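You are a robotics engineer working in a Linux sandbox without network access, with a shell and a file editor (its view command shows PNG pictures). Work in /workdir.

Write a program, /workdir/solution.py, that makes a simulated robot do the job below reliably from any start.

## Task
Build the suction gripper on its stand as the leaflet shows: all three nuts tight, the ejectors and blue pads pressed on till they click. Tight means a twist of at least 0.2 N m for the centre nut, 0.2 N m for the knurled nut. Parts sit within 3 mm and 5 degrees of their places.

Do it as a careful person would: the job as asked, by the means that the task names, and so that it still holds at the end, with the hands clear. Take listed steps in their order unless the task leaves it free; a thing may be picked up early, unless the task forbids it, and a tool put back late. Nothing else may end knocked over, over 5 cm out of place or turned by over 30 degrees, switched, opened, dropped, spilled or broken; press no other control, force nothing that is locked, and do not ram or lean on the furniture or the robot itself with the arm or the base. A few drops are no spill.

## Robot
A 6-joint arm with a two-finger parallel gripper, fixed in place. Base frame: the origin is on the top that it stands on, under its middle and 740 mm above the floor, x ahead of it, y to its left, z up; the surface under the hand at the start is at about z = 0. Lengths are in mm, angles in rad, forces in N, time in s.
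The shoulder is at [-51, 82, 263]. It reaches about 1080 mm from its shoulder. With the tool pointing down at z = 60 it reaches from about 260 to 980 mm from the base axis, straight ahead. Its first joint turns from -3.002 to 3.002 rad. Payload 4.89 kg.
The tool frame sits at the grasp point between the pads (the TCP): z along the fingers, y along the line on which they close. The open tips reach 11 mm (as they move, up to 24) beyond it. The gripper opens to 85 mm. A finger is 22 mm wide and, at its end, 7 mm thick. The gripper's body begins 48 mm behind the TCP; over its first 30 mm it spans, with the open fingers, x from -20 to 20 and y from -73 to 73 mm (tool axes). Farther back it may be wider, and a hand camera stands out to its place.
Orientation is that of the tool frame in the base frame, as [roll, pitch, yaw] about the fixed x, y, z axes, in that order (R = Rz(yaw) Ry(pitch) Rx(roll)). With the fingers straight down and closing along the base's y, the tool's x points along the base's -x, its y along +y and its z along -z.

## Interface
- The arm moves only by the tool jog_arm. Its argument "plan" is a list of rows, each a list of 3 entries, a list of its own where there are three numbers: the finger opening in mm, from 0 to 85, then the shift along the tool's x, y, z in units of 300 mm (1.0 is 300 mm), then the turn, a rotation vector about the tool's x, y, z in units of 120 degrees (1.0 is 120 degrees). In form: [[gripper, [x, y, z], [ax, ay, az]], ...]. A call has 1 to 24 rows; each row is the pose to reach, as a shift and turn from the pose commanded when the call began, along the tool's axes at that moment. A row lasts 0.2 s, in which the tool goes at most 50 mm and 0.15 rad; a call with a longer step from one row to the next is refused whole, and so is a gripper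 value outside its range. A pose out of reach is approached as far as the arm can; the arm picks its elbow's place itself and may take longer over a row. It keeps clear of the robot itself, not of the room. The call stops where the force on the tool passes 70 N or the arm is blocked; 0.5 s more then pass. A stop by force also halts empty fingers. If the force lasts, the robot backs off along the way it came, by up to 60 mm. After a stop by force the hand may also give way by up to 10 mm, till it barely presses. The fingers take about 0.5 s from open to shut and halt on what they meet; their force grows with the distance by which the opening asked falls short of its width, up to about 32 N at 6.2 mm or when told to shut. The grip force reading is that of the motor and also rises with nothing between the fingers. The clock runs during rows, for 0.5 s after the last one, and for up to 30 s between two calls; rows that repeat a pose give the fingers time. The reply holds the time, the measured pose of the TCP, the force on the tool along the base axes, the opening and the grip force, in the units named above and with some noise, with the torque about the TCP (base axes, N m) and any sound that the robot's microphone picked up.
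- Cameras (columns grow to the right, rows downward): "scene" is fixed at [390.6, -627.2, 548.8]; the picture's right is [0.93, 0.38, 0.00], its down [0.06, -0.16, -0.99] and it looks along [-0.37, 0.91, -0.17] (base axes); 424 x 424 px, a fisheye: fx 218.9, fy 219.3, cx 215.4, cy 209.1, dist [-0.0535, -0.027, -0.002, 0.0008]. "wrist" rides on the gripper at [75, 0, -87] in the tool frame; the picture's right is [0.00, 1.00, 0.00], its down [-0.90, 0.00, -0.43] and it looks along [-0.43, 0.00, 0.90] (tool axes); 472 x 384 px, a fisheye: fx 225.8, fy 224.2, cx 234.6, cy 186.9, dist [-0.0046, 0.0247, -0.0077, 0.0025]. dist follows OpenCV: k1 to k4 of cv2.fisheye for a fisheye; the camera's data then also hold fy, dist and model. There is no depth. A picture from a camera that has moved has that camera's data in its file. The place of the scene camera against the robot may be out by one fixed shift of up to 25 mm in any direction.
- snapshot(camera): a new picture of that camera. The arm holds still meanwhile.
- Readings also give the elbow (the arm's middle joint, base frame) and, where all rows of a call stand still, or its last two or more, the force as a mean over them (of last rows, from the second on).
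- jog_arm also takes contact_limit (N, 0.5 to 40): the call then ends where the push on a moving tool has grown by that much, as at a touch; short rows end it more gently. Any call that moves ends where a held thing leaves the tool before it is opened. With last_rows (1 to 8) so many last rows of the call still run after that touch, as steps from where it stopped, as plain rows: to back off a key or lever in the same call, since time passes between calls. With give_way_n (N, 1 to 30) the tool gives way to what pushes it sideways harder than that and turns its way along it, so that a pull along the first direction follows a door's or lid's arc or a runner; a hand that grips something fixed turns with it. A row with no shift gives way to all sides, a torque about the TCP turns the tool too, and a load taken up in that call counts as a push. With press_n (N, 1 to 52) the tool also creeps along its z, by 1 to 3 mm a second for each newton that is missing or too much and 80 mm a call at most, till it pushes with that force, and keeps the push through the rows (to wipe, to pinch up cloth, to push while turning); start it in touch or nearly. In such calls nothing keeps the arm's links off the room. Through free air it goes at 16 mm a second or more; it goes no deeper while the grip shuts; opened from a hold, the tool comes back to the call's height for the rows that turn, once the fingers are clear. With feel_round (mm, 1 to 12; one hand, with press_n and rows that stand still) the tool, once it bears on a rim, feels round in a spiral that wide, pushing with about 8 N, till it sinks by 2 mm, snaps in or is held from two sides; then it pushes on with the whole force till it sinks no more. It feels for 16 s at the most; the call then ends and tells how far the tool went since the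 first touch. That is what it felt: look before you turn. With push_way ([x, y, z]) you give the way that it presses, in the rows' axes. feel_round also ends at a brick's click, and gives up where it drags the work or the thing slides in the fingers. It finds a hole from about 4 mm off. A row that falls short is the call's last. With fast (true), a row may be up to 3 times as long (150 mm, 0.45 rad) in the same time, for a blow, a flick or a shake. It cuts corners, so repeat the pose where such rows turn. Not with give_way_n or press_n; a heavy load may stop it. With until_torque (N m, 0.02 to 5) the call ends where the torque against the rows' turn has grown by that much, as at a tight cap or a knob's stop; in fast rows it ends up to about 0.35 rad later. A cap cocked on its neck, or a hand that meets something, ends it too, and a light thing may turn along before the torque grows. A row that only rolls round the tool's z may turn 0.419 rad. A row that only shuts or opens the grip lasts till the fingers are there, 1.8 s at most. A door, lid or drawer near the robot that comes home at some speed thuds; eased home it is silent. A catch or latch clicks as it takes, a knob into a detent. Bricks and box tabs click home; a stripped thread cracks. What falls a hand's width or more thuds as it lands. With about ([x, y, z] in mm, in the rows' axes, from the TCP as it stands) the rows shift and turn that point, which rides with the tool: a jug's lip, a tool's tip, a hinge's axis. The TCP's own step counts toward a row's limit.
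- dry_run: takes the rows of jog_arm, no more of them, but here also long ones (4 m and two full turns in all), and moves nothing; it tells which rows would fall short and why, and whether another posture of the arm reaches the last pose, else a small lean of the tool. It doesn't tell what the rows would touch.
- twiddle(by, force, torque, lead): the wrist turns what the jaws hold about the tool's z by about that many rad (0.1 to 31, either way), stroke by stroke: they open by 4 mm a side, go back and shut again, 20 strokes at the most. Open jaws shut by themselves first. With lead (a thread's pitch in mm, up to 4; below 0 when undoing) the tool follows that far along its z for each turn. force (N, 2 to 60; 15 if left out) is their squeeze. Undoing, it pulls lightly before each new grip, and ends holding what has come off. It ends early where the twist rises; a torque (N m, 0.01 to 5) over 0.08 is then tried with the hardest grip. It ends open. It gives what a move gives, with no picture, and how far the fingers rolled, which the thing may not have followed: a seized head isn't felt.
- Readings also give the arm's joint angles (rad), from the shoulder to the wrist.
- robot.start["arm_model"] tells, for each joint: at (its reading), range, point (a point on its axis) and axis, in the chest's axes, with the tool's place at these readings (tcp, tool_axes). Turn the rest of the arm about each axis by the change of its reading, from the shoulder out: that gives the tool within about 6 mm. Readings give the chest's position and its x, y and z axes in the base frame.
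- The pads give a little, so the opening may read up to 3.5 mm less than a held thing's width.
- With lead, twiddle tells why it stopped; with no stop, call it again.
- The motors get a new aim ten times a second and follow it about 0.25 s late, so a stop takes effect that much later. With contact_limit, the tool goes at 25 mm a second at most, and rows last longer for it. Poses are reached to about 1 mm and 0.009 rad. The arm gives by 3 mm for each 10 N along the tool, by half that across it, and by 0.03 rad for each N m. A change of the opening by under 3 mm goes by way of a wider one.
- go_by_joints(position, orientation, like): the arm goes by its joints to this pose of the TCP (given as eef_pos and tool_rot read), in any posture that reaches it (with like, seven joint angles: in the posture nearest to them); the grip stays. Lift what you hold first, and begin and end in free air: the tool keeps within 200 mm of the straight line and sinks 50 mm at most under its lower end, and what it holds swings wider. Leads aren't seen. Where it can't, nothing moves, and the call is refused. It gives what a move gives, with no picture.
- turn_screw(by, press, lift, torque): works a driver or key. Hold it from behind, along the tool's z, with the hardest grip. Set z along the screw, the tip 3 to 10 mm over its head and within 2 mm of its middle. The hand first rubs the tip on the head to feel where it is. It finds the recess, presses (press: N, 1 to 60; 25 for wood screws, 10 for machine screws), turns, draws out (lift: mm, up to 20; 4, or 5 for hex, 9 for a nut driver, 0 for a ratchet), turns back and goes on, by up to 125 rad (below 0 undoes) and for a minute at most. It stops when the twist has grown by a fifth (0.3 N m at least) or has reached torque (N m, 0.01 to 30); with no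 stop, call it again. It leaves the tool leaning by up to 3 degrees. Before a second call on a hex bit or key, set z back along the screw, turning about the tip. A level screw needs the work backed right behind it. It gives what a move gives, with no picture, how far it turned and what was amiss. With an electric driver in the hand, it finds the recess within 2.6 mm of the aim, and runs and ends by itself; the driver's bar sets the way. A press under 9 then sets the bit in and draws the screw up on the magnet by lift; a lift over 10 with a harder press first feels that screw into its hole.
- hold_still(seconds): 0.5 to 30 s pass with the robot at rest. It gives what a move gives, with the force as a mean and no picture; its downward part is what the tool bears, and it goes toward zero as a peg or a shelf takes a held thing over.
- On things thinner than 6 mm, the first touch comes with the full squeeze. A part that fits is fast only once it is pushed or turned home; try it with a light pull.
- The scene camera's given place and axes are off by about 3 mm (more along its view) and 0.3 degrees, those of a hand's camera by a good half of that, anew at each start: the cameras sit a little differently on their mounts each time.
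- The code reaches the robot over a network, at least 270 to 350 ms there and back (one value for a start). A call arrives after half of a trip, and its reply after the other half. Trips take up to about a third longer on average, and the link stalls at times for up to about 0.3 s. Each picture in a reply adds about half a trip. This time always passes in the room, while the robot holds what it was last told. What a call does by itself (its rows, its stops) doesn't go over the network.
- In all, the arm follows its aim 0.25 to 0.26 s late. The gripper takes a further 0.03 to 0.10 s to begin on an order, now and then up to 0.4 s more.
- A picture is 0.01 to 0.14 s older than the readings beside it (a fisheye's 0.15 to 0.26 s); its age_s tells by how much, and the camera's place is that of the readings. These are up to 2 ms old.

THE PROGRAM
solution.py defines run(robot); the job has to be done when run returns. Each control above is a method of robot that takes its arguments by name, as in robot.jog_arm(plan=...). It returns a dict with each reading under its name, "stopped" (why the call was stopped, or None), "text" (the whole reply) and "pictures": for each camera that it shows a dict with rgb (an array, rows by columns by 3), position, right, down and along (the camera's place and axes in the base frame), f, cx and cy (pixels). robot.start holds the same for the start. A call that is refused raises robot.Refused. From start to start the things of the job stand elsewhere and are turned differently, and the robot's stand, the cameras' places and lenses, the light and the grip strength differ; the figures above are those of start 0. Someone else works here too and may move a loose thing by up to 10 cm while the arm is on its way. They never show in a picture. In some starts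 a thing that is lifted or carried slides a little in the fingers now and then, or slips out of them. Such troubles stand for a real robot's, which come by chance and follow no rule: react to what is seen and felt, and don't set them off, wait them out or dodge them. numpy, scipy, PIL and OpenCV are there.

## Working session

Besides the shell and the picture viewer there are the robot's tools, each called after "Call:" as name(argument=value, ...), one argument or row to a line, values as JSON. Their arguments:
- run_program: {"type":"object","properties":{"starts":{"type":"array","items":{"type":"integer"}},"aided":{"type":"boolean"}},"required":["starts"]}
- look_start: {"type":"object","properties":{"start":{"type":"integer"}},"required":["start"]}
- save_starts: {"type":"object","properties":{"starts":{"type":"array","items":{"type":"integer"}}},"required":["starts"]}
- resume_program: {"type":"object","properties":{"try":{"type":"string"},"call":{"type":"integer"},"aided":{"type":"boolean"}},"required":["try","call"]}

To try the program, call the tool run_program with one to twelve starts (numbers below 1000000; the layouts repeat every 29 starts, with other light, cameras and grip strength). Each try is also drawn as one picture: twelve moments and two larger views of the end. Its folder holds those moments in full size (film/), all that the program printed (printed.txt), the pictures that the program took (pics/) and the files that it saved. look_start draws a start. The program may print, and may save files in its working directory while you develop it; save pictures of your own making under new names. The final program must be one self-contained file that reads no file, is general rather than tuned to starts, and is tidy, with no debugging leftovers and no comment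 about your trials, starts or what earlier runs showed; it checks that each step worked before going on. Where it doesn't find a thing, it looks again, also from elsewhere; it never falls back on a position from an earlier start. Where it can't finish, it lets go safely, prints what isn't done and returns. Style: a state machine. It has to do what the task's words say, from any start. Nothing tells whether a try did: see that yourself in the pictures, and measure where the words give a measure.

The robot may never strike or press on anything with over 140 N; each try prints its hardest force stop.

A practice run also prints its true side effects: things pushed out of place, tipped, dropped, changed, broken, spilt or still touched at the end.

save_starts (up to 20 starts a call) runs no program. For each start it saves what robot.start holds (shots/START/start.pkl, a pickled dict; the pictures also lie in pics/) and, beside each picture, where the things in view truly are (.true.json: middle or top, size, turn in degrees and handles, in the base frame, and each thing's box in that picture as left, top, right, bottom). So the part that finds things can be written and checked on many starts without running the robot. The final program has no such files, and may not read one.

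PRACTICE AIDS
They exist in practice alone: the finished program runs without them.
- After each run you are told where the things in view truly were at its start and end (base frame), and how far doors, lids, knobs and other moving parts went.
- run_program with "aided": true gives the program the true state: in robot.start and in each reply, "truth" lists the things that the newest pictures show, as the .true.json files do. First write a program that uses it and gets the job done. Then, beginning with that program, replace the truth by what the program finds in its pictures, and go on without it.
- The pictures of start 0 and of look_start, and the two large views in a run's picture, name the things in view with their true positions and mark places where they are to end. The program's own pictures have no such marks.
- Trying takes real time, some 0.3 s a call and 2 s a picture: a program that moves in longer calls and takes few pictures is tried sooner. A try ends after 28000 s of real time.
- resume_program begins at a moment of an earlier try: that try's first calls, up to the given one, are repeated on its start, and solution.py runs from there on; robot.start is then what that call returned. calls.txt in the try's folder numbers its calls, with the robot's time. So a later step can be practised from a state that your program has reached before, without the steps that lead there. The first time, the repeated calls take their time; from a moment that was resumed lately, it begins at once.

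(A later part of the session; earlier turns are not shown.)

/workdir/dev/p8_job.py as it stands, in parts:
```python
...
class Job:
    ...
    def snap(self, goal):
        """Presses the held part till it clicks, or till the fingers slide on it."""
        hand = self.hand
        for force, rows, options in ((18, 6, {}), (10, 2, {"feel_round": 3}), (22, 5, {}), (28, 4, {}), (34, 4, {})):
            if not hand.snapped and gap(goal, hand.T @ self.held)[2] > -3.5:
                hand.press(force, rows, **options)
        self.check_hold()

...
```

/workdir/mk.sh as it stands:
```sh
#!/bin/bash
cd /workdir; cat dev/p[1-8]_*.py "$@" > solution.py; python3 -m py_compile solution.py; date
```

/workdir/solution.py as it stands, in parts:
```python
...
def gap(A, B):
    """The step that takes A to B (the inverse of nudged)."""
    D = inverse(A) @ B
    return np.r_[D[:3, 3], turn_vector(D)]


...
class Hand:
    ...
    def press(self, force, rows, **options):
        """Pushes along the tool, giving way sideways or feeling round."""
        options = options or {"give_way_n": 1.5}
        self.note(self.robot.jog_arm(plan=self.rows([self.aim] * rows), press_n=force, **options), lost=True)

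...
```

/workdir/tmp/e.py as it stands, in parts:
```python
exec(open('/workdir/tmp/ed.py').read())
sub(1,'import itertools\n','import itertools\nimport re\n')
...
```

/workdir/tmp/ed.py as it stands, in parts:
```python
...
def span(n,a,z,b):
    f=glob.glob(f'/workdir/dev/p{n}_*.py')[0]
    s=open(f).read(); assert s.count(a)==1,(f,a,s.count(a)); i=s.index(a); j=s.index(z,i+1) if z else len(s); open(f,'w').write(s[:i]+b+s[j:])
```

```bash
cd /workdir && cat dev/p5_parts.py dev/p6_find.py
```

```text
# ----------------------------------------------------------------- the parts

SIDES = (-1, 1)
STEEP, TOPPLED, UPSIDE_DOWN = 0.72, 1.0, 2.2
DOWELS, DECK = 19.0, 86.0
BEAM_STUDS, EJECTOR_SEATS, POSTS = 122.0, 64.0, list(itertools.product((-17.0, 17.0), (-51.0, 51.0)))


def drilled(shape, top):
    for (z, face), (x, radius) in itertools.product(((top, 1), (0.2, -1)), ((0, 4.1), (DOWELS, 3.1), (-DOWELS, 3.1))):
        shape.ring(z, radius, HOLE, x, face=face)
    return shape


def slab(half_x, half_y, height, rods):
    shape = Shape([block(half_x, half_y, 0, height)], rods).rim(height - 0.2, half_x, half_y, PALE, wall=height - 0.2)
    return drilled(shape.silhouette(PALE, [0], (-1.0, GRAZING)), height - 0.2)


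def stand_shape():
    shape = Shape([block(70, 55, 0, 10)], [(0, 0, 10, 40, 27), (0, 0, 40, 50, 31), (0, 0, 50, 97, 3.9)]
                  + [(s * DOWELS, 0, 50, 81, 3) for s in SIDES])
    shape.rim(8.5, 69.8, 54.9, DARK, wall=8.5).ring(50, 30.9, LIGHT, wall=10).flank(53, 93, 3.8, ANY)
    for s in SIDES:
        shape.flank(53, 78, 2.9, ANY, s * DOWELS)
        shape.ring(11.5, 4.6, LIGHT, s * 57, -42).ring(11.5, 4.6, LIGHT, s * 57, 42)
    return shape


def beam_shape():
    studs = [(s * BEAM_STUDS, 0, 12, 35, 3.9) for s in SIDES]
    dowels = [(s * BEAM_STUDS + t * DOWELS, 0, 12, 19, 2.9) for s in SIDES for t in SIDES]
    pins = [(s * EJECTOR_SEATS + t * 10, 0, 12, 20, 2.4) for s in SIDES for t in SIDES]
    shape = slab(150, 20, 12, studs + dowels + pins)
    for x, *_ in pins:
        shape.flank(13, 18, 2.35, GOLD, x).ring(19, 2.2, GOLD, x, wall=7)
    return shape


def plate_shape():
    rods = [(x, y, *piece) for x, y in POSTS
            for piece in ((8, 12, 7.5), (12, 31, 4.8), (31, 33, 5.9), (33, 42, 2.8))]
    shape = slab(28, 62, 8, rods)
    for x, y in POSTS:
        shape.ring(32.8, 5.85, GOLD, x, y, wall=2).flank(36, 40, 2.8, GOLD, x, y)
    return shape


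def ejector_shape():
    shape = Shape([block(18.6, 8.7, 0.1, 23.8)], [(0, 0, 24, 35.5, 6)] + [(s * 13, 0, 24, 29, 4.6) for s in SIDES])
    shape.silhouette(DARK, [0]).ring(35, 6, (1, 0, 0), wall=11).flank(26, 33, 6, (1, 0, 0))
    return shape.ring(29, 4.6, BLUE, -13).ring(29, 4.6, BLUE, 13)


STAND, BEAM, PLATE, EJECTOR = stand_shape(), beam_shape(), plate_shape(), ejector_shape()
ADAPTER = drilled(Shape(rods=[(0, 0, 0.2, 19.4, 27.4)]).silhouette(RED, [0]).ring(19.4, 27.4, (0.8, -0.4, -0.1)), 19.8)
CENTRE_NUT = Shape(rods=[(0, 0, 5.2, 14, 13.8), (0, 0, 0, 5.2, 7.8)])
CENTRE_NUT.ring(14, 13.7, ANY).ring(14, 4.2, ANY).silhouette(ANY, [0, 1], (-0.5, 0.5))
CENTRE_NUT.ring(5.2, 13.7, ANY, face=-1).ring(0, 4.2, HOLE, face=-1).ring(0, 7.8, ANY, wall=5.2, face=-1)
KNURLED_NUT = Shape(rods=[(0, 0, 5.3, 13.9, 13.7), (0, 0, 0, 5.3, 7.7)]).silhouette(DARK, [0, 1])
KNURLED_NUT.ring(13.9, 4.35, FAINT_HOLE).ring(0, 4.35, FAINT_HOLE, face=-1)
PAD = Shape(rods=[(0, 0, 0, 9, 6.4), (0, 0, 10.3, 11.3, 9.2), (0, 0, 19.3, 20.2, 10.1), (0, 0, 9, 19.3, 7)])
PAD.silhouette(DEEP_BLUE, [0, 1, 2])


def tray_shape(half_x, half_y, height, boxes):
    shape = Shape([block(half_x, half_y, 0, height), *boxes]).rim(height, half_x, half_y, DARK, wall=height)
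    for sx, sy in itertools.product(SIDES, SIDES):
        shape.ring(height + 0.7, 2.9, LIGHT, sx * (half_x - 7), sy * (half_y - 7.3))
    return shape


PLATE_RACK = tray_shape(100, 62, 4, [block(87, 4, 4, 16, y=s * 40) for s in SIDES])
BEAM_REST = tray_shape(99.7, 30, 4, [block(4, 26, 4, 16, x=s * 80) for s in SIDES])
PAD_TRAY = tray_shape(109.4, 54.7, 8, [block(2.2, 2.2, 8, 13, x, s * 30) for x in (-78, -26, 26, 78) for s in SIDES])


def lying(height, lift, roll=0.0, pitch=0.0, turns=1, period=2 * PI):
    """Poses of a thing that is rolled and pitched about the point at that height
    on its axis, with this point at lift above the mat, in so many turns."""
    return [level((0, 0, lift), period * i / turns) @ spin(y=pitch) @ spin(x=roll) @ shift(z=-height)
            for i in range(turns)]


@dataclasses.dataclass(eq=False)
class Kind:
    """A sort of thing: how it is found, held and put on."""
    name: str
    shape: Shape
    paint: str                          # it shows as a patch of this paint,
    half: tuple                         # of this half size,
    height: float                       # this high over the mat
    count: int = 1
    faintest: float = 0.3               # the least score of such a patch
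    glints: bool = False                # whether it is small and shows some white, however it lies
    usual: tuple = (np.eye(4),)         # poses that it lies in, about
    odd: tuple = ()                     # the same when it has toppled
    leans: bool = False                 # whether it is flat and may lie aslant on other things
    symmetry: int = 2                   # turns in which it is the same; many if it is round
    faces: tuple = ()                   # (turn, width) of each way to close the fingers on its sides
    waist: float = 0.0                  # height of the middle of those faces
    depths: tuple = ()                  # how far the tips may go past the waist, best first
    offsets: tuple = (0,)               # how far off its middle it may be held
    joint: str = "rests"                # rests, screws or snaps
    entry: float = 0.0                  # height over its seat at which it meets the pins

    def holds(self, T):
        """For each way to close the fingers on it as it lies: the frame of the finger tips, and the width."""
        waist, top = self.waist * (0.77 if tilt_of(T) > UPSIDE_DOWN else 1), self.shape.solid.high[2]
        sides = [(spin(z=face) @ shift(z=waist) @ FLIP, width) for face, width in self.faces]
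        if self.leans:
            edges = [spin(z=face) @ shift(0, s * (10 - width / 2), self.waist) @ spin(x=-s * PI / 2)
                     for face, width in self.faces for s in SIDES]
            return sides + [(frame, 2 * self.waist) for frame in edges]
        return sides + [(shift(z=top / 2) @ spin(x=s * PI / 2), top) for s in SIDES if self.odd]

    def patches(self):
        """Paint, half size and height of the patches by which it shows, and whether they lie beside
        all known parts.  A flat part on its long edge shows a narrow one."""
        edge = tuple(half if half == max(self.half) else self.waist for half in self.half)
        yield self.paint, self.half, self.height, False
        if self.leans:
            yield self.paint, edge, 2 * min(self.half), False
        if self.glints:
            yield "white", (10, 10), 18, True

    def settled(self, T):
        """How it lies on the mat once it has been let go at T."""
        if not self.leans or tilt_of(T) > 1.3:
            return T
        points = at(T, self.shape.skin)
        foot = points[points[:, 2] < points[:, 2].min() + 0.5].mean(0)
        T = pose(foot, turn(unit(np.cross(T[:3, 2], UP)) * tilt_of(T))) @ shift(*-foot) @ T
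        return level(T[:3, 3] * (1, 1, 0), yaw_of(T))

    @property
    def spread(self):
        return np.array([15, 15, 12, 0.3, 0.3, 0.3] if self.leans else [15, 15, FIXED, FIXED, FIXED, 0.3])


def all_round(width):
    return tuple((i * PI / 12, width) for i in range(24))


def slants(height, table):
    return [T for lift, roll, pitch in table for T in lying(height, lift, roll, pitch)]


STANDS = Kind("stand", STAND, "plain", (70, 55), 12)
TRAYS = [Kind("plate rack", PLATE_RACK, "grey", (100, 62), 5), Kind("pad tray", PAD_TRAY, "grey", (109, 55), 8),
         Kind("beam rest", BEAM_REST, "plain", (100, 30), 5)]
ADAPTERS = Kind("flange adapter", ADAPTER, "red", (27, 27), 19, faintest=0.15,
                usual=lying(0, 0, turns=10, period=PI), odd=lying(10, 27.5, roll=PI / 2, turns=30),
                faces=all_round(55.5), waist=10, depths=(6, 2, -3), entry=47)
BEAMS = Kind("cross beam", BEAM, "white", (150, 20), 22, leans=True,
             usual=slants(12, [(12, 0, 0), (28, 0, 0), (25, 0, 0.1), (25, 0, -0.1),
                               (24, 0.3, 0), (24, -0.3, 0), (24, 0.6, 0), (24, -0.6, 0)]),
             odd=lying(6, 20, roll=PI / 2, turns=2) + lying(6, 20, roll=2.18, turns=2),
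             faces=((0, 40), (PI, 40)), waist=6, depths=(4, 2.5, 1, -0.5, -2),
             offsets=(0, 10, -10, 20, -20, 32, -32), entry=27)
PLATES = Kind("pad plate", PLATE, "white", (28, 62), 14, count=2, leans=True,
              usual=slants(8, [(8, 0, 0), (22, 0, 0), (18, 0.2, 0), (18, -0.2, 0), (18, 0, 0.3), (18, 0, -0.3)]),
              odd=lying(42, 0, roll=PI) + lying(4, 28, pitch=PI / 2, turns=2) + lying(4, 28, pitch=1.77, turns=2),
              faces=((PI / 2, 56), (-PI / 2, 56)), waist=4, depths=(2.5, 1, -0.5),
              offsets=(0, 10, -10, 20, -20, 32, -32, 44, -44), entry=23)
NUT = dict(odd=lying(14, 0, roll=PI) + lying(9.6, 13.8, roll=PI / 2, turns=24) + lying(9.6, 12.3, roll=0.72, turns=12),
           symmetry=12, faces=all_round(27.6), waist=9.6, depths=(6.5, 4.5, 2.5, 0.5, -1.5),
           offsets=(0, 4, -4, 8, -8), joint="screws", entry=15)
CENTRE_NUTS = Kind("centre nut", CENTRE_NUT, "white", (13, 13), 14, faintest=0.12, glints=True, **NUT)
KNURLED_NUTS = Kind("knurled nut", KNURLED_NUT, "black", (13, 13), 11, count=2, faintest=0.2, **NUT)
EJECTORS = Kind("ejector", EJECTOR, "navy", (16, 16), 29, count=2, faintest=0.08, glints=True,
                usual=lying(0, 0, turns=8, period=PI),
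                odd=lying(14, 9, roll=PI / 2, turns=30) + lying(14, 19, pitch=PI / 2, turns=24),
                faces=((0, 18), (PI, 18), (PI / 2, 37.6), (-PI / 2, 37.6)), waist=13, depths=(7, 4, 1, -3),
                offsets=(0, 5, -5, 10, -10), joint="snaps", entry=8)
PADS = Kind("pad", PAD, "blue", (10, 10), 20, count=8, symmetry=12,
            odd=lying(20.7, 0, roll=PI) + lying(11.3, 9.3, roll=1.28, turns=18) + lying(11.3, 9.7, roll=1.53, turns=18),
            faces=all_round(20), waist=15, depths=(9, 6.5, 4, 1.5), offsets=(0, 4, -4, 8, -8), joint="snaps", entry=8)
FINDING_ORDER = [BEAMS, PLATES, *TRAYS, ADAPTERS, PADS, EJECTORS, KNURLED_NUTS, CENTRE_NUTS]


class Seat:
    """The place of one part, on the stand or on a part in an earlier seat."""

    def __init__(self, kind, base, x, y, z):
        self.kind, self.base, self.offset = kind, base, shift(x, y, z)
        self.part, self.done, self.flipped = None, False, False
        self.setbacks = self.checked = self.moves = self.sweeps = 0

    @property
    def goal(self):
        return self.base.T @ self.offset

    @property
    def T(self):
        return self.goal if self.part is None else self.part.T

    def lined_up(self, T):
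        off = gap(self.goal, T)
        return np.linalg.norm(off[:2]) < 2.5 and np.linalg.norm(off[3:5]) < 0.2


def leaflet_order(stand):
    beam = Seat(BEAMS, stand, 0, 0, 70)
    plates = [Seat(PLATES, beam, s * BEAM_STUDS, 0, 12) for s in SIDES]
    return [Seat(ADAPTERS, stand, 0, 0, 50), beam, Seat(CENTRE_NUTS, stand, 0, 0, 82), *plates,
            *[Seat(KNURLED_NUTS, beam, s * BEAM_STUDS, 0, 20) for s in SIDES],
            *[Seat(EJECTORS, beam, s * EJECTOR_SEATS, 0, 12) for s in SIDES],
            *[Seat(PADS, plate, x, y, 34) for plate in plates for x, y in POSTS]]


# ------------------------------------------------------------ finding things

def ramp(x, low, high):
    return np.clip((x - low) / (high - low), 0, 1)


def paints(colours, mat_colour):
    """How far each colour belongs to each paint, judged against the mat in the same picture."""
    red, green, blue = np.moveaxis(np.log((colours + 6) / (mat_colour + 6)), -1, 0)
    red, blue = red - green, blue - green
    grey = ramp(red, 0.10, 0.22) * ramp(red, 0.6, 0.45) * ramp(blue, -0.08, 0.02) * ramp(blue, 0.45, 0.3)
    return {"red": ramp(red, 0.5, 0.75),
            "blue": ramp(blue, 0.25, 0.42) * ramp(red, 0.0, -0.12),
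            "navy": ramp(blue, 0.25, 0.45) * ramp(red, -0.12, -0.02),
            "plain": grey,
            "white": grey * ramp(green, -0.25, 0.0),
            "grey": grey * ramp(green, 0.05, -0.15),
            "black": ramp(green, -0.55, -0.85) * ramp(red, 0.05, 0.15) * ramp(red, 0.6, 0.45) * ramp(blue, 0.5, 0.35)}


class Chart:
    """The mat from above, in cells, as some views show it."""
    CELL = 2.5

    def __init__(self, mat, views, others):
        self.mat, self.layers = mat, []
        xs, ys = (np.arange(-size / 2, size / 2, self.CELL) for size in (MAT_LENGTH, MAT_DEPTH))
        self.cells = np.stack([*np.meshgrid(xs, ys), np.zeros((len(ys), len(xs)))], -1)
        coarse = at(mat, self.cells[2::4, 2::4] + 15 * UP)
        for view in views:
            sight = view.eye - coarse
            weight = ramp(unit(sight)[..., 2], 0.5, 1.0) ** 2 / (sight ** 2).sum(-1) * 1e5
            near = weight > 0
            weight[near] *= view.sees(coarse[near], others)
            colours = view.colours(coarse[weight > 0] - 15 * UP)
            if is_green(colours).sum() > 30:
                weight = cv2.resize(cv2.erode(weight, np.ones((3, 3))), self.cells.shape[1::-1])
                self.layers.append((view, weight, np.median(colours[is_green(colours)], axis=0)))

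    def painted(self, paint, height, known):
        total, weights = np.zeros((2, *self.cells.shape[:2]))
        for view, weight, mat_colour in self.layers:
            seen, rest = weight > 0, view.rgb * cv2.erode(view.beside(known), np.ones((5, 5)))[..., None]
            colours = view.sample(rest, view.project(at(self.mat, self.cells[seen] + height * UP))).astype(float)
            total[seen] += weight[seen] * paints(colours, mat_colour)[paint]
            weights += weight
        return (total / np.maximum(weights, 0.01)).astype(np.float32)

    def patches(self, paint, height, half, least, known=()):
        """Poses of the patches of that paint and half size that score at least that,
        the best first.  The known things are blacked out."""
        image = self.painted(paint, height, known)
        size = int((np.hypot(*half) + 10) / self.CELL)
        offsets = np.mgrid[-size:size + 1, -size:size + 1][::-1].transpose(1, 2, 0) * self.CELL
        yaws = [0.0] if half[0] == half[1] else np.arange(0, PI, min(0.2, 8 / max(half)))
        scores = []
        for yaw in yaws:
            local = np.abs(offsets @ turn((0, 0, yaw))[:2, :2])
            beyond = np.linalg.norm(local, axis=2) - half[0] if len(yaws) == 1 else (local - half).max(2)
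            inside, border = beyond < 0, (beyond > 3) & (beyond < 10)
            kernel = inside / inside.sum() - 0.7 * border / border.sum()
            scores.append(cv2.filter2D(image, -1, kernel.astype(np.float32), borderType=cv2.BORDER_CONSTANT))
        best, turns = np.max(scores, axis=0), np.argmax(scores, axis=0)
        cv2.rectangle(best, (0, 0), best.shape[::-1], -1, 8)
        while best.max() > least:
            column, row = cv2.minMaxLoc(best)[3]
            yield self.mat @ level(self.cells[row, column], yaws[turns[row, column]])
            cv2.circle(best, (column, row), int(max(15, 1.2 * min(half)) / self.CELL), -1, -1)


def best_views(point, views, count):
    seeing = [view for view in views if view.sees(point[None])[0]]
    return sorted(seeing, key=lambda v: np.linalg.norm(v.eye - point) / max(unit(v.eye - point)[2], 0.1))[:count]


def middle_of(kind, T):
    return at(T, kind.waist * UP)


def lowest(kind, T):
    return at(T, kind.shape.skin)[:, 2].min()


def may_cover(part):
    """Whether it is a flat part that lies on something."""
    return part.kind.leans and middle_of(part.kind, part.T)[2] > part.kind.waist + 2.5


def seed_of(part):
    """The level pose from which a search would have started for the part."""
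    along_y = part.kind.half[1] > part.kind.half[0]
    return level(middle_of(part.kind, part.T), yaw_of(part.T @ spin(z=PI / 2 * along_y)) - PI / 2 * along_y)


def same_spot(thing, kind, T, distance):
    return thing.kind is kind and np.linalg.norm(middle_of(kind, thing.T) - middle_of(kind, T)) < distance


class Bench:
    """What is known of the bench: its furniture, its fixtures and the parts on it."""

    def __init__(self, mat):
        self.mat = mat
        self.table = Thing(MAT, mat)
        self.furniture = [Thing(PANEL, mat), Thing(ROBOT_STAND, np.eye(4))]
        self.unknown = [Thing(Shape([block(MAT_LENGTH / 2, MAT_DEPTH / 2, -40, 95)]), mat)]
        self.fixtures, self.loose, self.built = [], [], []
        self.doubts, self.phantoms = [], []

    def things(self, without=()):
        """Everything that lies on the mat."""
        return [t for t in self.fixtures + self.built + self.loose if t not in without]

    def obstacles(self, without=()):
        return [self.table] + self.unknown + self.things(without) + self.furniture

    def around(self, T, kind, without=()):
        """What may hide a thing of this kind there."""
        return blockers(t for t in self.things(without) if t in self.built
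                        or apart(t.T, T) < t.shape.solid.radius + kind.shape.solid.radius + 70)

    def inset(self, points):
        """How far the points are inside the mat's edge."""
        return ((MAT_LENGTH / 2, MAT_DEPTH / 2) - np.abs(at(inverse(self.mat), points)[..., :2])).min(-1)

    def missing(self, kind):
        return kind.count - sum(t.kind is kind for t in self.things())

    def floor(self, point):
        """The height of what lies under this point: the mat, a fixture's plate or a built part."""
        heights = [0.0]
        for thing in self.fixtures + [t for t in self.built if t.kind.leans or t.kind is ADAPTERS]:
            half, local = thing.shape.solid.half[0], at(inverse(thing.T), point)
            if (np.abs(local[:2]) < half[:2]).all() and local[2] > -15:
                heights.append(thing.T[2, 3] + 2 * half[2])
        return max(heights)

    def identify(self, kind, seed, views, without=()):
        """The pose in which a thing of this kind best fits the views near the seed, and how well."""
        others, small = self.around(seed, kind, without), max(kind.half) < 30
        distance = np.linalg.norm(views[0].eye - seed[:3, 3])
        reach = np.clip(0.3 * max(kind.half), 4, 9) * views[0].focal[0] / distance
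        reaches = (1.3 * reach + 1, 0.7 * reach + 1, 2.5, 1.5)
        floor = self.floor(seed[:3, 3]) if small else DECK * (seed[2, 3] > DECK / 2)
        seed = level((*seed[:2, 3], floor), yaw_of(seed))
        best, ambiguous = (seed, 0.0), kind.joint == "screws" and len(views) == 1
        for guesses, handicap in (((seed @ guess for guess in kind.usual), 0.0),
                                  (self.toppled(kind, seed, views, others), 0.12 if ambiguous else 0.04)):
            while best[1] < 0.93 and (guess := next(guesses, None)) is not None:
                T, score = fit(kind.shape, guess, views, others, kind.spread, reaches)
                sunk = lowest(kind, T) < -6 or small and is_inside(middle_of(kind, T), others)
                if score - handicap > best[1] and not sunk:
                    best = (T, score - handicap)
        if kind is BEAMS:
            again = [fit(BEAM, best[0] @ shift(x=s * DOWELS), views, others, kind.spread, reaches[1:]) for s in SIDES]
        elif small and best[1] < (0.7 if len(views) == 1 else 0.8):
            T, score = fit(kind.shape, best[0], views, others, (6, 6, 6, 0.1, 0.1, 0.2), reaches)
            again = [(T, score - 0.12)] if lowest(kind, T) > -1.5 else []
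        else:
            again = []
        T, score = max([best] + again, key=lambda pair: pair[1])
        shown = max(view.sees(at(T, kind.shape.skin), others).mean() for view in views)
        return T, score * (min(1, shown / 0.4) if small else 1)

    def toppled(self, kind, seed, views, others):
        """The few toppled or shifted poses near the seed whose outlines meet most edges."""
        for view in views[:2]:
            guesses, reach = [], 16 * view.focal[0] / np.linalg.norm(view.eye - seed[:3, 3])
            for T in (seed @ guess for guess in (*kind.odd, *kind.usual[:kind.symmetry > 2])):
                share, pixels = Outline(kind.shape, T, view, others).best_shift(reach)
                middle = middle_of(kind, T)
                moved = view.on_plane(view.project(middle) + pixels, middle[2])
                rise = self.floor(moved) - seed[2, 3]
                guesses.append((is_inside(moved, others) - share, len(guesses), shift(*moved - middle + rise * UP) @ T))
            yield from (T for _, _, T in sorted(guesses)[:4])

    def could_be(self, kind, T):
        """Whether a thing of this kind may lie there: on the mat or on something, and in nothing."""
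        points, inside = at(T, kind.shape.skin), self.inset(middle_of(kind, T)) > 0
        borne = -6 < lowest(kind, T) < 35 or any(t.room(points) < 20 for t in self.built)
        return inside and borne and not (kind in TRAYS and any(apart(t.T, T) < 80 for t in self.fixtures)) \
            and not any(t.room(points) < -3.5 or same_spot(t, kind, T, 17) for t in self.things() + self.furniture)

    def is_phantom(self, kind, T):
        return any(same_spot(t, kind, T, 10) for t in self.phantoms)

    def detect(self, views):
        """Adds what the views show of the things that are still missing, on the mat or on the assembly."""
        self.scan(Chart(self.mat, views, blockers(self.furniture + [t for t in self.built if t.kind.leans])), views)
        if any(t.kind.leans for t in self.built):
            self.scan(Chart(shift(z=DECK) @ self.mat, views, blockers(self.furniture)), views)

    def seeds(self, chart, kind, views):
        """While one is missing: places at which the chart may show a thing of this kind,
        their best views, and whether something white shows there that is no known thing."""
        for paint, half, height, stray in kind.patches() if self.missing(kind) else []:
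            tries = 6 if stray else 45 if kind is CENTRE_NUTS else kind.count + 12
            known = blockers(self.loose + self.built + self.furniture[2:]) if stray else ()
            for seed in chart.patches(paint, height, half, kind.faintest, known):
                top = seed[:3, 3] + height * UP
                taken = self.inset(top) < 30 if stray else \
                    kind.faces and any(t.room(top[None] - 5 * UP) < 3 for t in self.loose if t.kind is not BEAMS)
                seeing, afloat = best_views(top, views, 3), self.floor(top) < seed[2, 3] - 15
                tries -= kind.leans or not (taken or afloat)
                if seeing and not (taken or afloat):
                    yield seed, seeing, stray
                if not self.missing(kind):
                    return
                if not tries:
                    break

    def scan(self, chart, views):
        for kind in FINDING_ORDER:
            doubts = []
            for seed, seeing, stray in self.seeds(chart, kind, views):
                T, score = self.identify(kind, seed, seeing)
                promise = score + 0.12 * stray
                if promise > 0.48 and self.could_be(kind, T) and not self.is_phantom(kind, T):
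                    if score > (0.82 if kind.joint != "rests" or tilt_of(T) > STEEP else 0.72):
                        self.add(Thing(kind.shape, T, kind, seeing))
                    else:
                        doubts.append((promise, Thing(kind.shape, T, kind, seeing)))
            doubts = [thing for _, thing in sorted(doubts, key=lambda pair: -pair[0])]
            doubts = [d for i, d in enumerate(doubts) if not any(same_spot(t, kind, d.T, 10) for t in doubts[:i])]
            if kind not in TRAYS:
                self.doubts += doubts[:self.missing(kind) + 2]
            elif doubts and self.missing(kind):
                self.add(doubts[0])

    def add(self, thing):
        (self.fixtures if thing.kind in TRAYS else self.loose).append(thing)

    def open_doubts(self):
        """The doubtful sightings that may still be of a missing part."""
        self.doubts = [d for d in self.doubts
                       if self.missing(d.kind) and self.could_be(d.kind, d.T) and not self.is_phantom(d.kind, d.T)]
        return self.doubts

    def confirm(self, part, views, lenience):
        """Takes a doubtful sighting for a part if closer views bear it out."""
        kind, views = part.kind, views or part.views
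        T, score = self.identify(kind, seed_of(part), views)
        plain = kind.joint == "screws" or kind.leans and tilt_of(T) > STEEP
        if score + lenience > (0.66 if plain else 0.52) and self.could_be(kind, T):
            self.add(Thing(part.shape, T, kind, views))
        else:
            self.phantoms.append(part)

    def refresh(self, part, view):
        """Measures a loose part again; tells whether it is still there.  Which way
        a small part lies is left to the views from all sides, as long as they agree."""
        kind, others, middle = part.kind, self.around(part.T, part.kind, [part]), middle_of(part.kind, part.T)
        play = (4, 4, 1, 0.02, 0.02, 0.15) if kind.leans else (4, 4, FIXED, FIXED, FIXED, 0.15)
        T, score = fit(kind.shape, part.T, [view], others, play, (6, 4, 2, 1.5))
        if score < 0.93 and not kind.leans:
            views = [view] + [v for v in part.views if unit(v.eye - middle) @ unit(view.eye - middle) < 0.95][:2]
            other, better = self.identify(kind, seed_of(part), views, [part])
            turned_over = other[:3, 2] @ T[:3, 2] < -0.9
            margin = 0.1 if turned_over else 0.14 if kind.joint == "screws" else 0.05
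            if better > fit(kind.shape, T, views, others, (4, 4, 2, FIXED, FIXED, 0.15), (3, 2, 1.5))[1] + margin \
                    and (len(views) > 1 or not turned_over or score < 0.5):
                T, score = fit(kind.shape, other, [view], others, play, (3, 2, 1.5))
            if score < 0.5 and len(views) > 1:
                T, score = self.identify(kind, seed_of(part), [view], [part])
        if score < (0.68 if kind.leans else 0.5):
            return False
        unmoved = np.linalg.norm(middle_of(kind, T) - middle) < (2.5 if kind.leans else 8)
        part.views = [view] + part.views[:3 if unmoved else 0]
        part.T = fit(kind.shape, T, part.views, others, kind.spread, (2, 1.5))[0] if kind.leans else T
        return True
```

```bash
cd /workdir && cp -r dev dev_038 && python3 - <<'E'
exec(open('tmp/ed.py').read())
span(8,'''        """Presses the held part till it clicks, or till the fingers slide on it."""''','''            if not hand.snapped and gap(goal''','''        """Presses the held part home, and harder till it has clicked or the fingers slide on it."""
        hand = self.hand
        hand.press(18, 6)
        for force, rows, options in ((10, 2, {"feel_round": 3}), (22, 5, {}), (28, 4, {}), (34, 4, {})):
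''')
E
grep -n "def snap" -A10 dev/p8_job.py; ./mk.sh; awk 'length>120' solution.py | wc -l; python3 -m pyflakes solution.py 2>&1 | head; cat tmp/lib.py; head -40 solution.py
```

```text
588:    def snap(self, goal):
589-        """Presses the held part home, and harder till it has clicked or the fingers slide on it."""
590-        hand = self.hand
591-        hand.press(18, 6)
592-        for force, rows, options in ((10, 2, {"feel_round": 3}), (22, 5, {}), (28, 4, {}), (34, 4, {})):
593-            if not hand.snapped and gap(goal, hand.T @ self.held)[2] > -3.5:
594-                hand.press(force, rows, **options)
595-        self.check_hold()
596-
597-    def fasten(self):
598-        """Checks the part in its seat, and tightens it or presses it home till it is fast."""
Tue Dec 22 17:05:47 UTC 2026
0
python3.13: No module named pyflakes
import sys,pickle,glob,os,json
exec(''.join(open(f).read() for f in sorted(glob.glob('/workdir/dev/p[1-8]_*.py'))))
np.set_printoptions(precision=2,suppress=True,linewidth=170)
_a=np.arctan2(0.431,0.9023); NOM=pose([75,0,-87.25],np.array([[0,1,0],[-np.cos(_a),0,-np.sin(_a)],[-np.sin(_a),0,np.cos(_a)]]).T)
RUNS=sorted([r.split('/')[-2] for r in glob.glob('/workdir/runs/01[012]*/survey.pkl')],key=lambda s:int(s.split('start')[1]))
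def draw(view,items,S=4,half=(70,60),centre=None,others=()):
    c=view.project(items[0][1][:3,3] if centre is None else np.array(centre,float)); x0=int(c[0]-half[0]); y0=int(c[1]-half[1])
    M=np.array([[S,0,-(x0-0.5)*S-0.5],[0,S,-(y0-0.5)*S-0.5]],float)
    im=cv2.warpAffine(view.rgb[:,:,::-1].copy(),M,(int(2*half[0]*S),int(2*half[1]*S)),flags=cv2.INTER_CUBIC)
    for shape,T in items:
        o=Outline(shape,T,view,others).search(1.5); m=o.misses(T) if len(o.points) else []
        for p,w,e in zip(o.pixels,o.weights,m):
            q=M@[p[0],p[1],1]
            cv2.circle(im,(int(q[0]*16),int(q[1]*16)),18,(0,255,255) if (w>0.25 and abs(e)<0.8) else (255,0,255),-1,cv2.LINE_AA,4)
    return im
def grid(ims,n,out='/workdir/tmp/a.png'):
    ims=list(ims)
    while len(ims)%n: ims.append(np.zeros_like(ims[0]))
    cv2.imwrite(out,np.vstack([np.hstack(ims[i:i+n]) for i in range(0,len(ims),n)]))
def survey(run):
    d=pickle.load(open(f'/workdir/runs/{run}/survey.pkl','rb'))
    d['views']=[View(pic,given_pose(pic)@inverse(NOM),NOM,w) for tag,pic,tool,w in d['log']]; return d
def tri(obs):
    A=np.zeros((3,3));b=np.zeros(3)
    for v,uv in obs:
        d=v.rays(uv); M=np.eye(3)-np.outer(d,d); A+=M; b+=M@v.eye
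    P=np.linalg.solve(A,b)
    return P,[round(float(np.linalg.norm(v.project(P)-uv)),1) for v,uv in obs]
def ortho(v,T,w,h,res,z=0):
    xs=np.arange(-w/2,w/2+1e-6,res); ys=-np.arange(-h/2,h/2+1e-6,res)
    P=at(T,np.stack([*np.meshgrid(xs,ys),np.full((len(ys),len(xs)),z)],-1))
    return v.colours(P)[:,:,::-1].astype(np.uint8).copy()
KIND={k.name:k for k in FINDING_ORDER+[STANDS]}
def load(run):
    d=pickle.load(open((glob.glob(f'/workdir/runs/{run}/views.pkl')+glob.glob(f'/workdir/runs/{run}*/views.pkl'))[0],'rb')); V=[]
    for t,rgb,tool,op,f,c,dist,held,things in d['views']:
        v=View(dict(f=f[0],fy=f[1],cx=c[0],cy=c[1],dist=dist,rgb=rgb),tool,d['mount'],op); v.t,v.held,v.things=t,held,things; V.append(v)
    d['V']=V; return d
def label(im,t): cv2.putText(im,str(t),(4,16),0,0.55,(0,0,255),2); return im
def raw(v,P,S=4,half=(50,45)): return draw(v,[],S,half,P)
def bench_at(d,i,drop=None):
    b=Bench(d['mat']); b.unknown=[]; b.furniture.append(Thing(LEAFLET,d['leaflet']))
    st=[T for n,T in d['V'][i].things if n=='stand'][0]
    for n,T in d['V'][i].things:
        k=KIND[n]
        if drop is not None and np.linalg.norm(T[:3,3]-drop)<25 and k.faces: continue
        (b.fixtures if not k.faces else b.built if T[2,3]>45 and np.linalg.norm(at(inverse(st),T[:3,3])[:2]/(160,70))<1.3 else b.loose).append(Thing(k.shape,T,k))
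    return b
def track(d,name,P=None,R=150):
    last=None
    for i,tr in enumerate(d['truths']):
        cur=sorted((tuple(t['centre']),t['tilt']) for t in tr or [] if name in t['name'] and (P is None or np.linalg.norm(np.array(t['centre'])-P)<R))
        if cur and cur!=last: print(i,d['V'][i].t,cur); last=cur
import types,time
def job_at(d,i,drop=None):
    J=Job.__new__(Job); J.arm=Kinematics(d['start']); b=J.bench=bench_at(d,i,drop)
    J.planner=Planner(J.arm,pose(at(b.mat,(0,-150,250)),FLIP[:3,:3]))
    J.home=level(at(b.mat,(0,-170,330)),yaw_of(b.mat)-PI/2)@FLIP
    J.hand=types.SimpleNamespace(mount=d['mount'],aim=J.home,T=J.home,width=85,opening=85,reply={'joint angles':[0]*7,'time_s':0})
    J.grasper=Grasper(J.planner,b,J.hand); J.seats=leaflet_order([t for t in b.fixtures if t.kind is STANDS][0]); J.hints=[];J.missed=[];J.shunned=[];J.bad_spots=[];J.lane=[];J.held=None;J.setbacks=0
    for s in J.seats:
        for t in b.built:
            if t.kind is s.kind and apart(t.T,s.goal)<8: s.part=t; s.done=True
    J.seat=next((s for s in J.seats if not s.done),None)
    return J
def show(g,p): return g and 'cost %.1f sq %d flip %d open %d back %d worldlean %d tip %s'%(g.cost,g.square,g.flipped,g.opening,g.back,np.degrees(PI-tilt_of(p.T@g.tool)),at(g.tool,(0,0,tip_reach(g.width))))
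def load2(run):
    """views of a clean run from its pics; the survey is redone"""
    R=f'/workdir/runs/{run}'; times={int(l.split()[0]):float(l.split()[1]) for l in open(R+'/calls.txt')}; times[0]=0; V=[]
    for f in sorted(glob.glob(R+'/pics/*_wrist.json'),key=lambda f:int(f.split('/')[-1].split('_')[0])):
        p=json.load(open(f)); p['rgb']=cv2.imread(f[:-4]+'png')[:,:,::-1].copy(); v=View(p,given_pose(p)@inverse(NOM),NOM,85); v.n=int(f.split('/')[-1].split('_')[0]); V.append(v)
    snaps=[0]+[float(l.split()[1]) for l in open(R+'/calls.txt') if 'snapshot' in l]
    for v,t in zip(V,snaps): v.t=t
    c=f'/workdir/tmp/{run}.pkl'
    if not os.path.exists(c):
        mat=find_mat(V[:3])[0]; b=Bench(mat); L=find_leaflet(mat,[V[3]])[0]
        t0=float(open(R+'/printed.txt').read().split()[0]); S=[v for v in V[4:] if v.t<=t0+0.5]; views,close=S[:-6],S[-6:]
        L=find_leaflet(mat,best_views(L[:3,3],views,5))[0]; b.furniture.append(Thing(LEAFLET,L))
        chart,tries=Chart(mat,views,blockers(b.furniture)),[]
        for seed in itertools.islice(chart.patches(STANDS.paint,STANDS.height,STANDS.half,0),6): tries+=[b.identify(STANDS,seed,[v]) for v in best_views(seed[:3,3],views,2)]
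        T=max(tries,key=lambda p:p[1])[0]; mount,T,share=calibrate(STAND,T,close+best_views(at(T,40*UP),views,4),NOM)
        for v in V: v.remount(mount)
        b.fixtures.append(Thing(STAND,T,STANDS)); b.detect(S)
        pickle.dump(dict(mat=mat,leaflet=L,mount=mount,things=[(t.kind.name,t.T) for t in b.things()+b.doubts],n=len(b.things())),open(c,'wb'))
    d=pickle.load(open(c,'rb'))
    for v in V: v.remount(d['mount']); v.things=d['things'][:d['n']]
    d['V']=V; s=f"/workdir/shots/{run.split('start')[1]}/start.pkl"
    if os.path.exists(s): d['start']=pickle.load(open(s,'rb'))
    return d
def during(d,a,b): return [v for v in d['V'] if a<=v.t<=b]
def sheet(views,n=4,S=0.7): grid([label(cv2.resize(v.rgb[:,:,::-1].copy(),None,fx=S,fy=S,interpolation=cv2.INTER_AREA if S<1 else cv2.INTER_CUBIC),'%.0f'%v.t) for v in views],n)
def built_to(J,n):
    b=J.bench
    for s in J.seats[:n]:
        s.done=True; s.part=Thing(s.kind.shape,s.T,s.kind); b.built.append(s.part)
    J.seat=J.seats[n]
"""Builds the suction gripper on its stand, in the order of the leaflet.

The hand camera finds the bench, the stand and the parts by fitting edge
models to its pictures.  Each part is fetched, measured in the fingers, put on
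with force feedback and checked before the next one is begun.
Units: mm, rad, N, N m.  Poses are 4 x 4 matrices in the base frame.
"""
import contextlib
import dataclasses
import functools
import itertools
import re

import cv2
import numpy as np
from scipy.sparse.csgraph import dijkstra
from scipy.spatial.transform import Rotation

PI = np.pi
UP = np.array([0.0, 0.0, 1.0])


# ------------------------------------------------------------------ geometry

def unit(v):
    v = np.asarray(v, float)
    return v / np.maximum(np.linalg.norm(v, axis=-1, keepdims=True), 1e-12)


def wrap(angle, period=2 * PI):
    return (angle + period / 2) % period - period / 2


def heading(angle):
    return np.array([np.cos(angle), np.sin(angle), 0.0])


def turn(vector):
    return cv2.Rodrigues(np.asarray(vector, float))[0]
```

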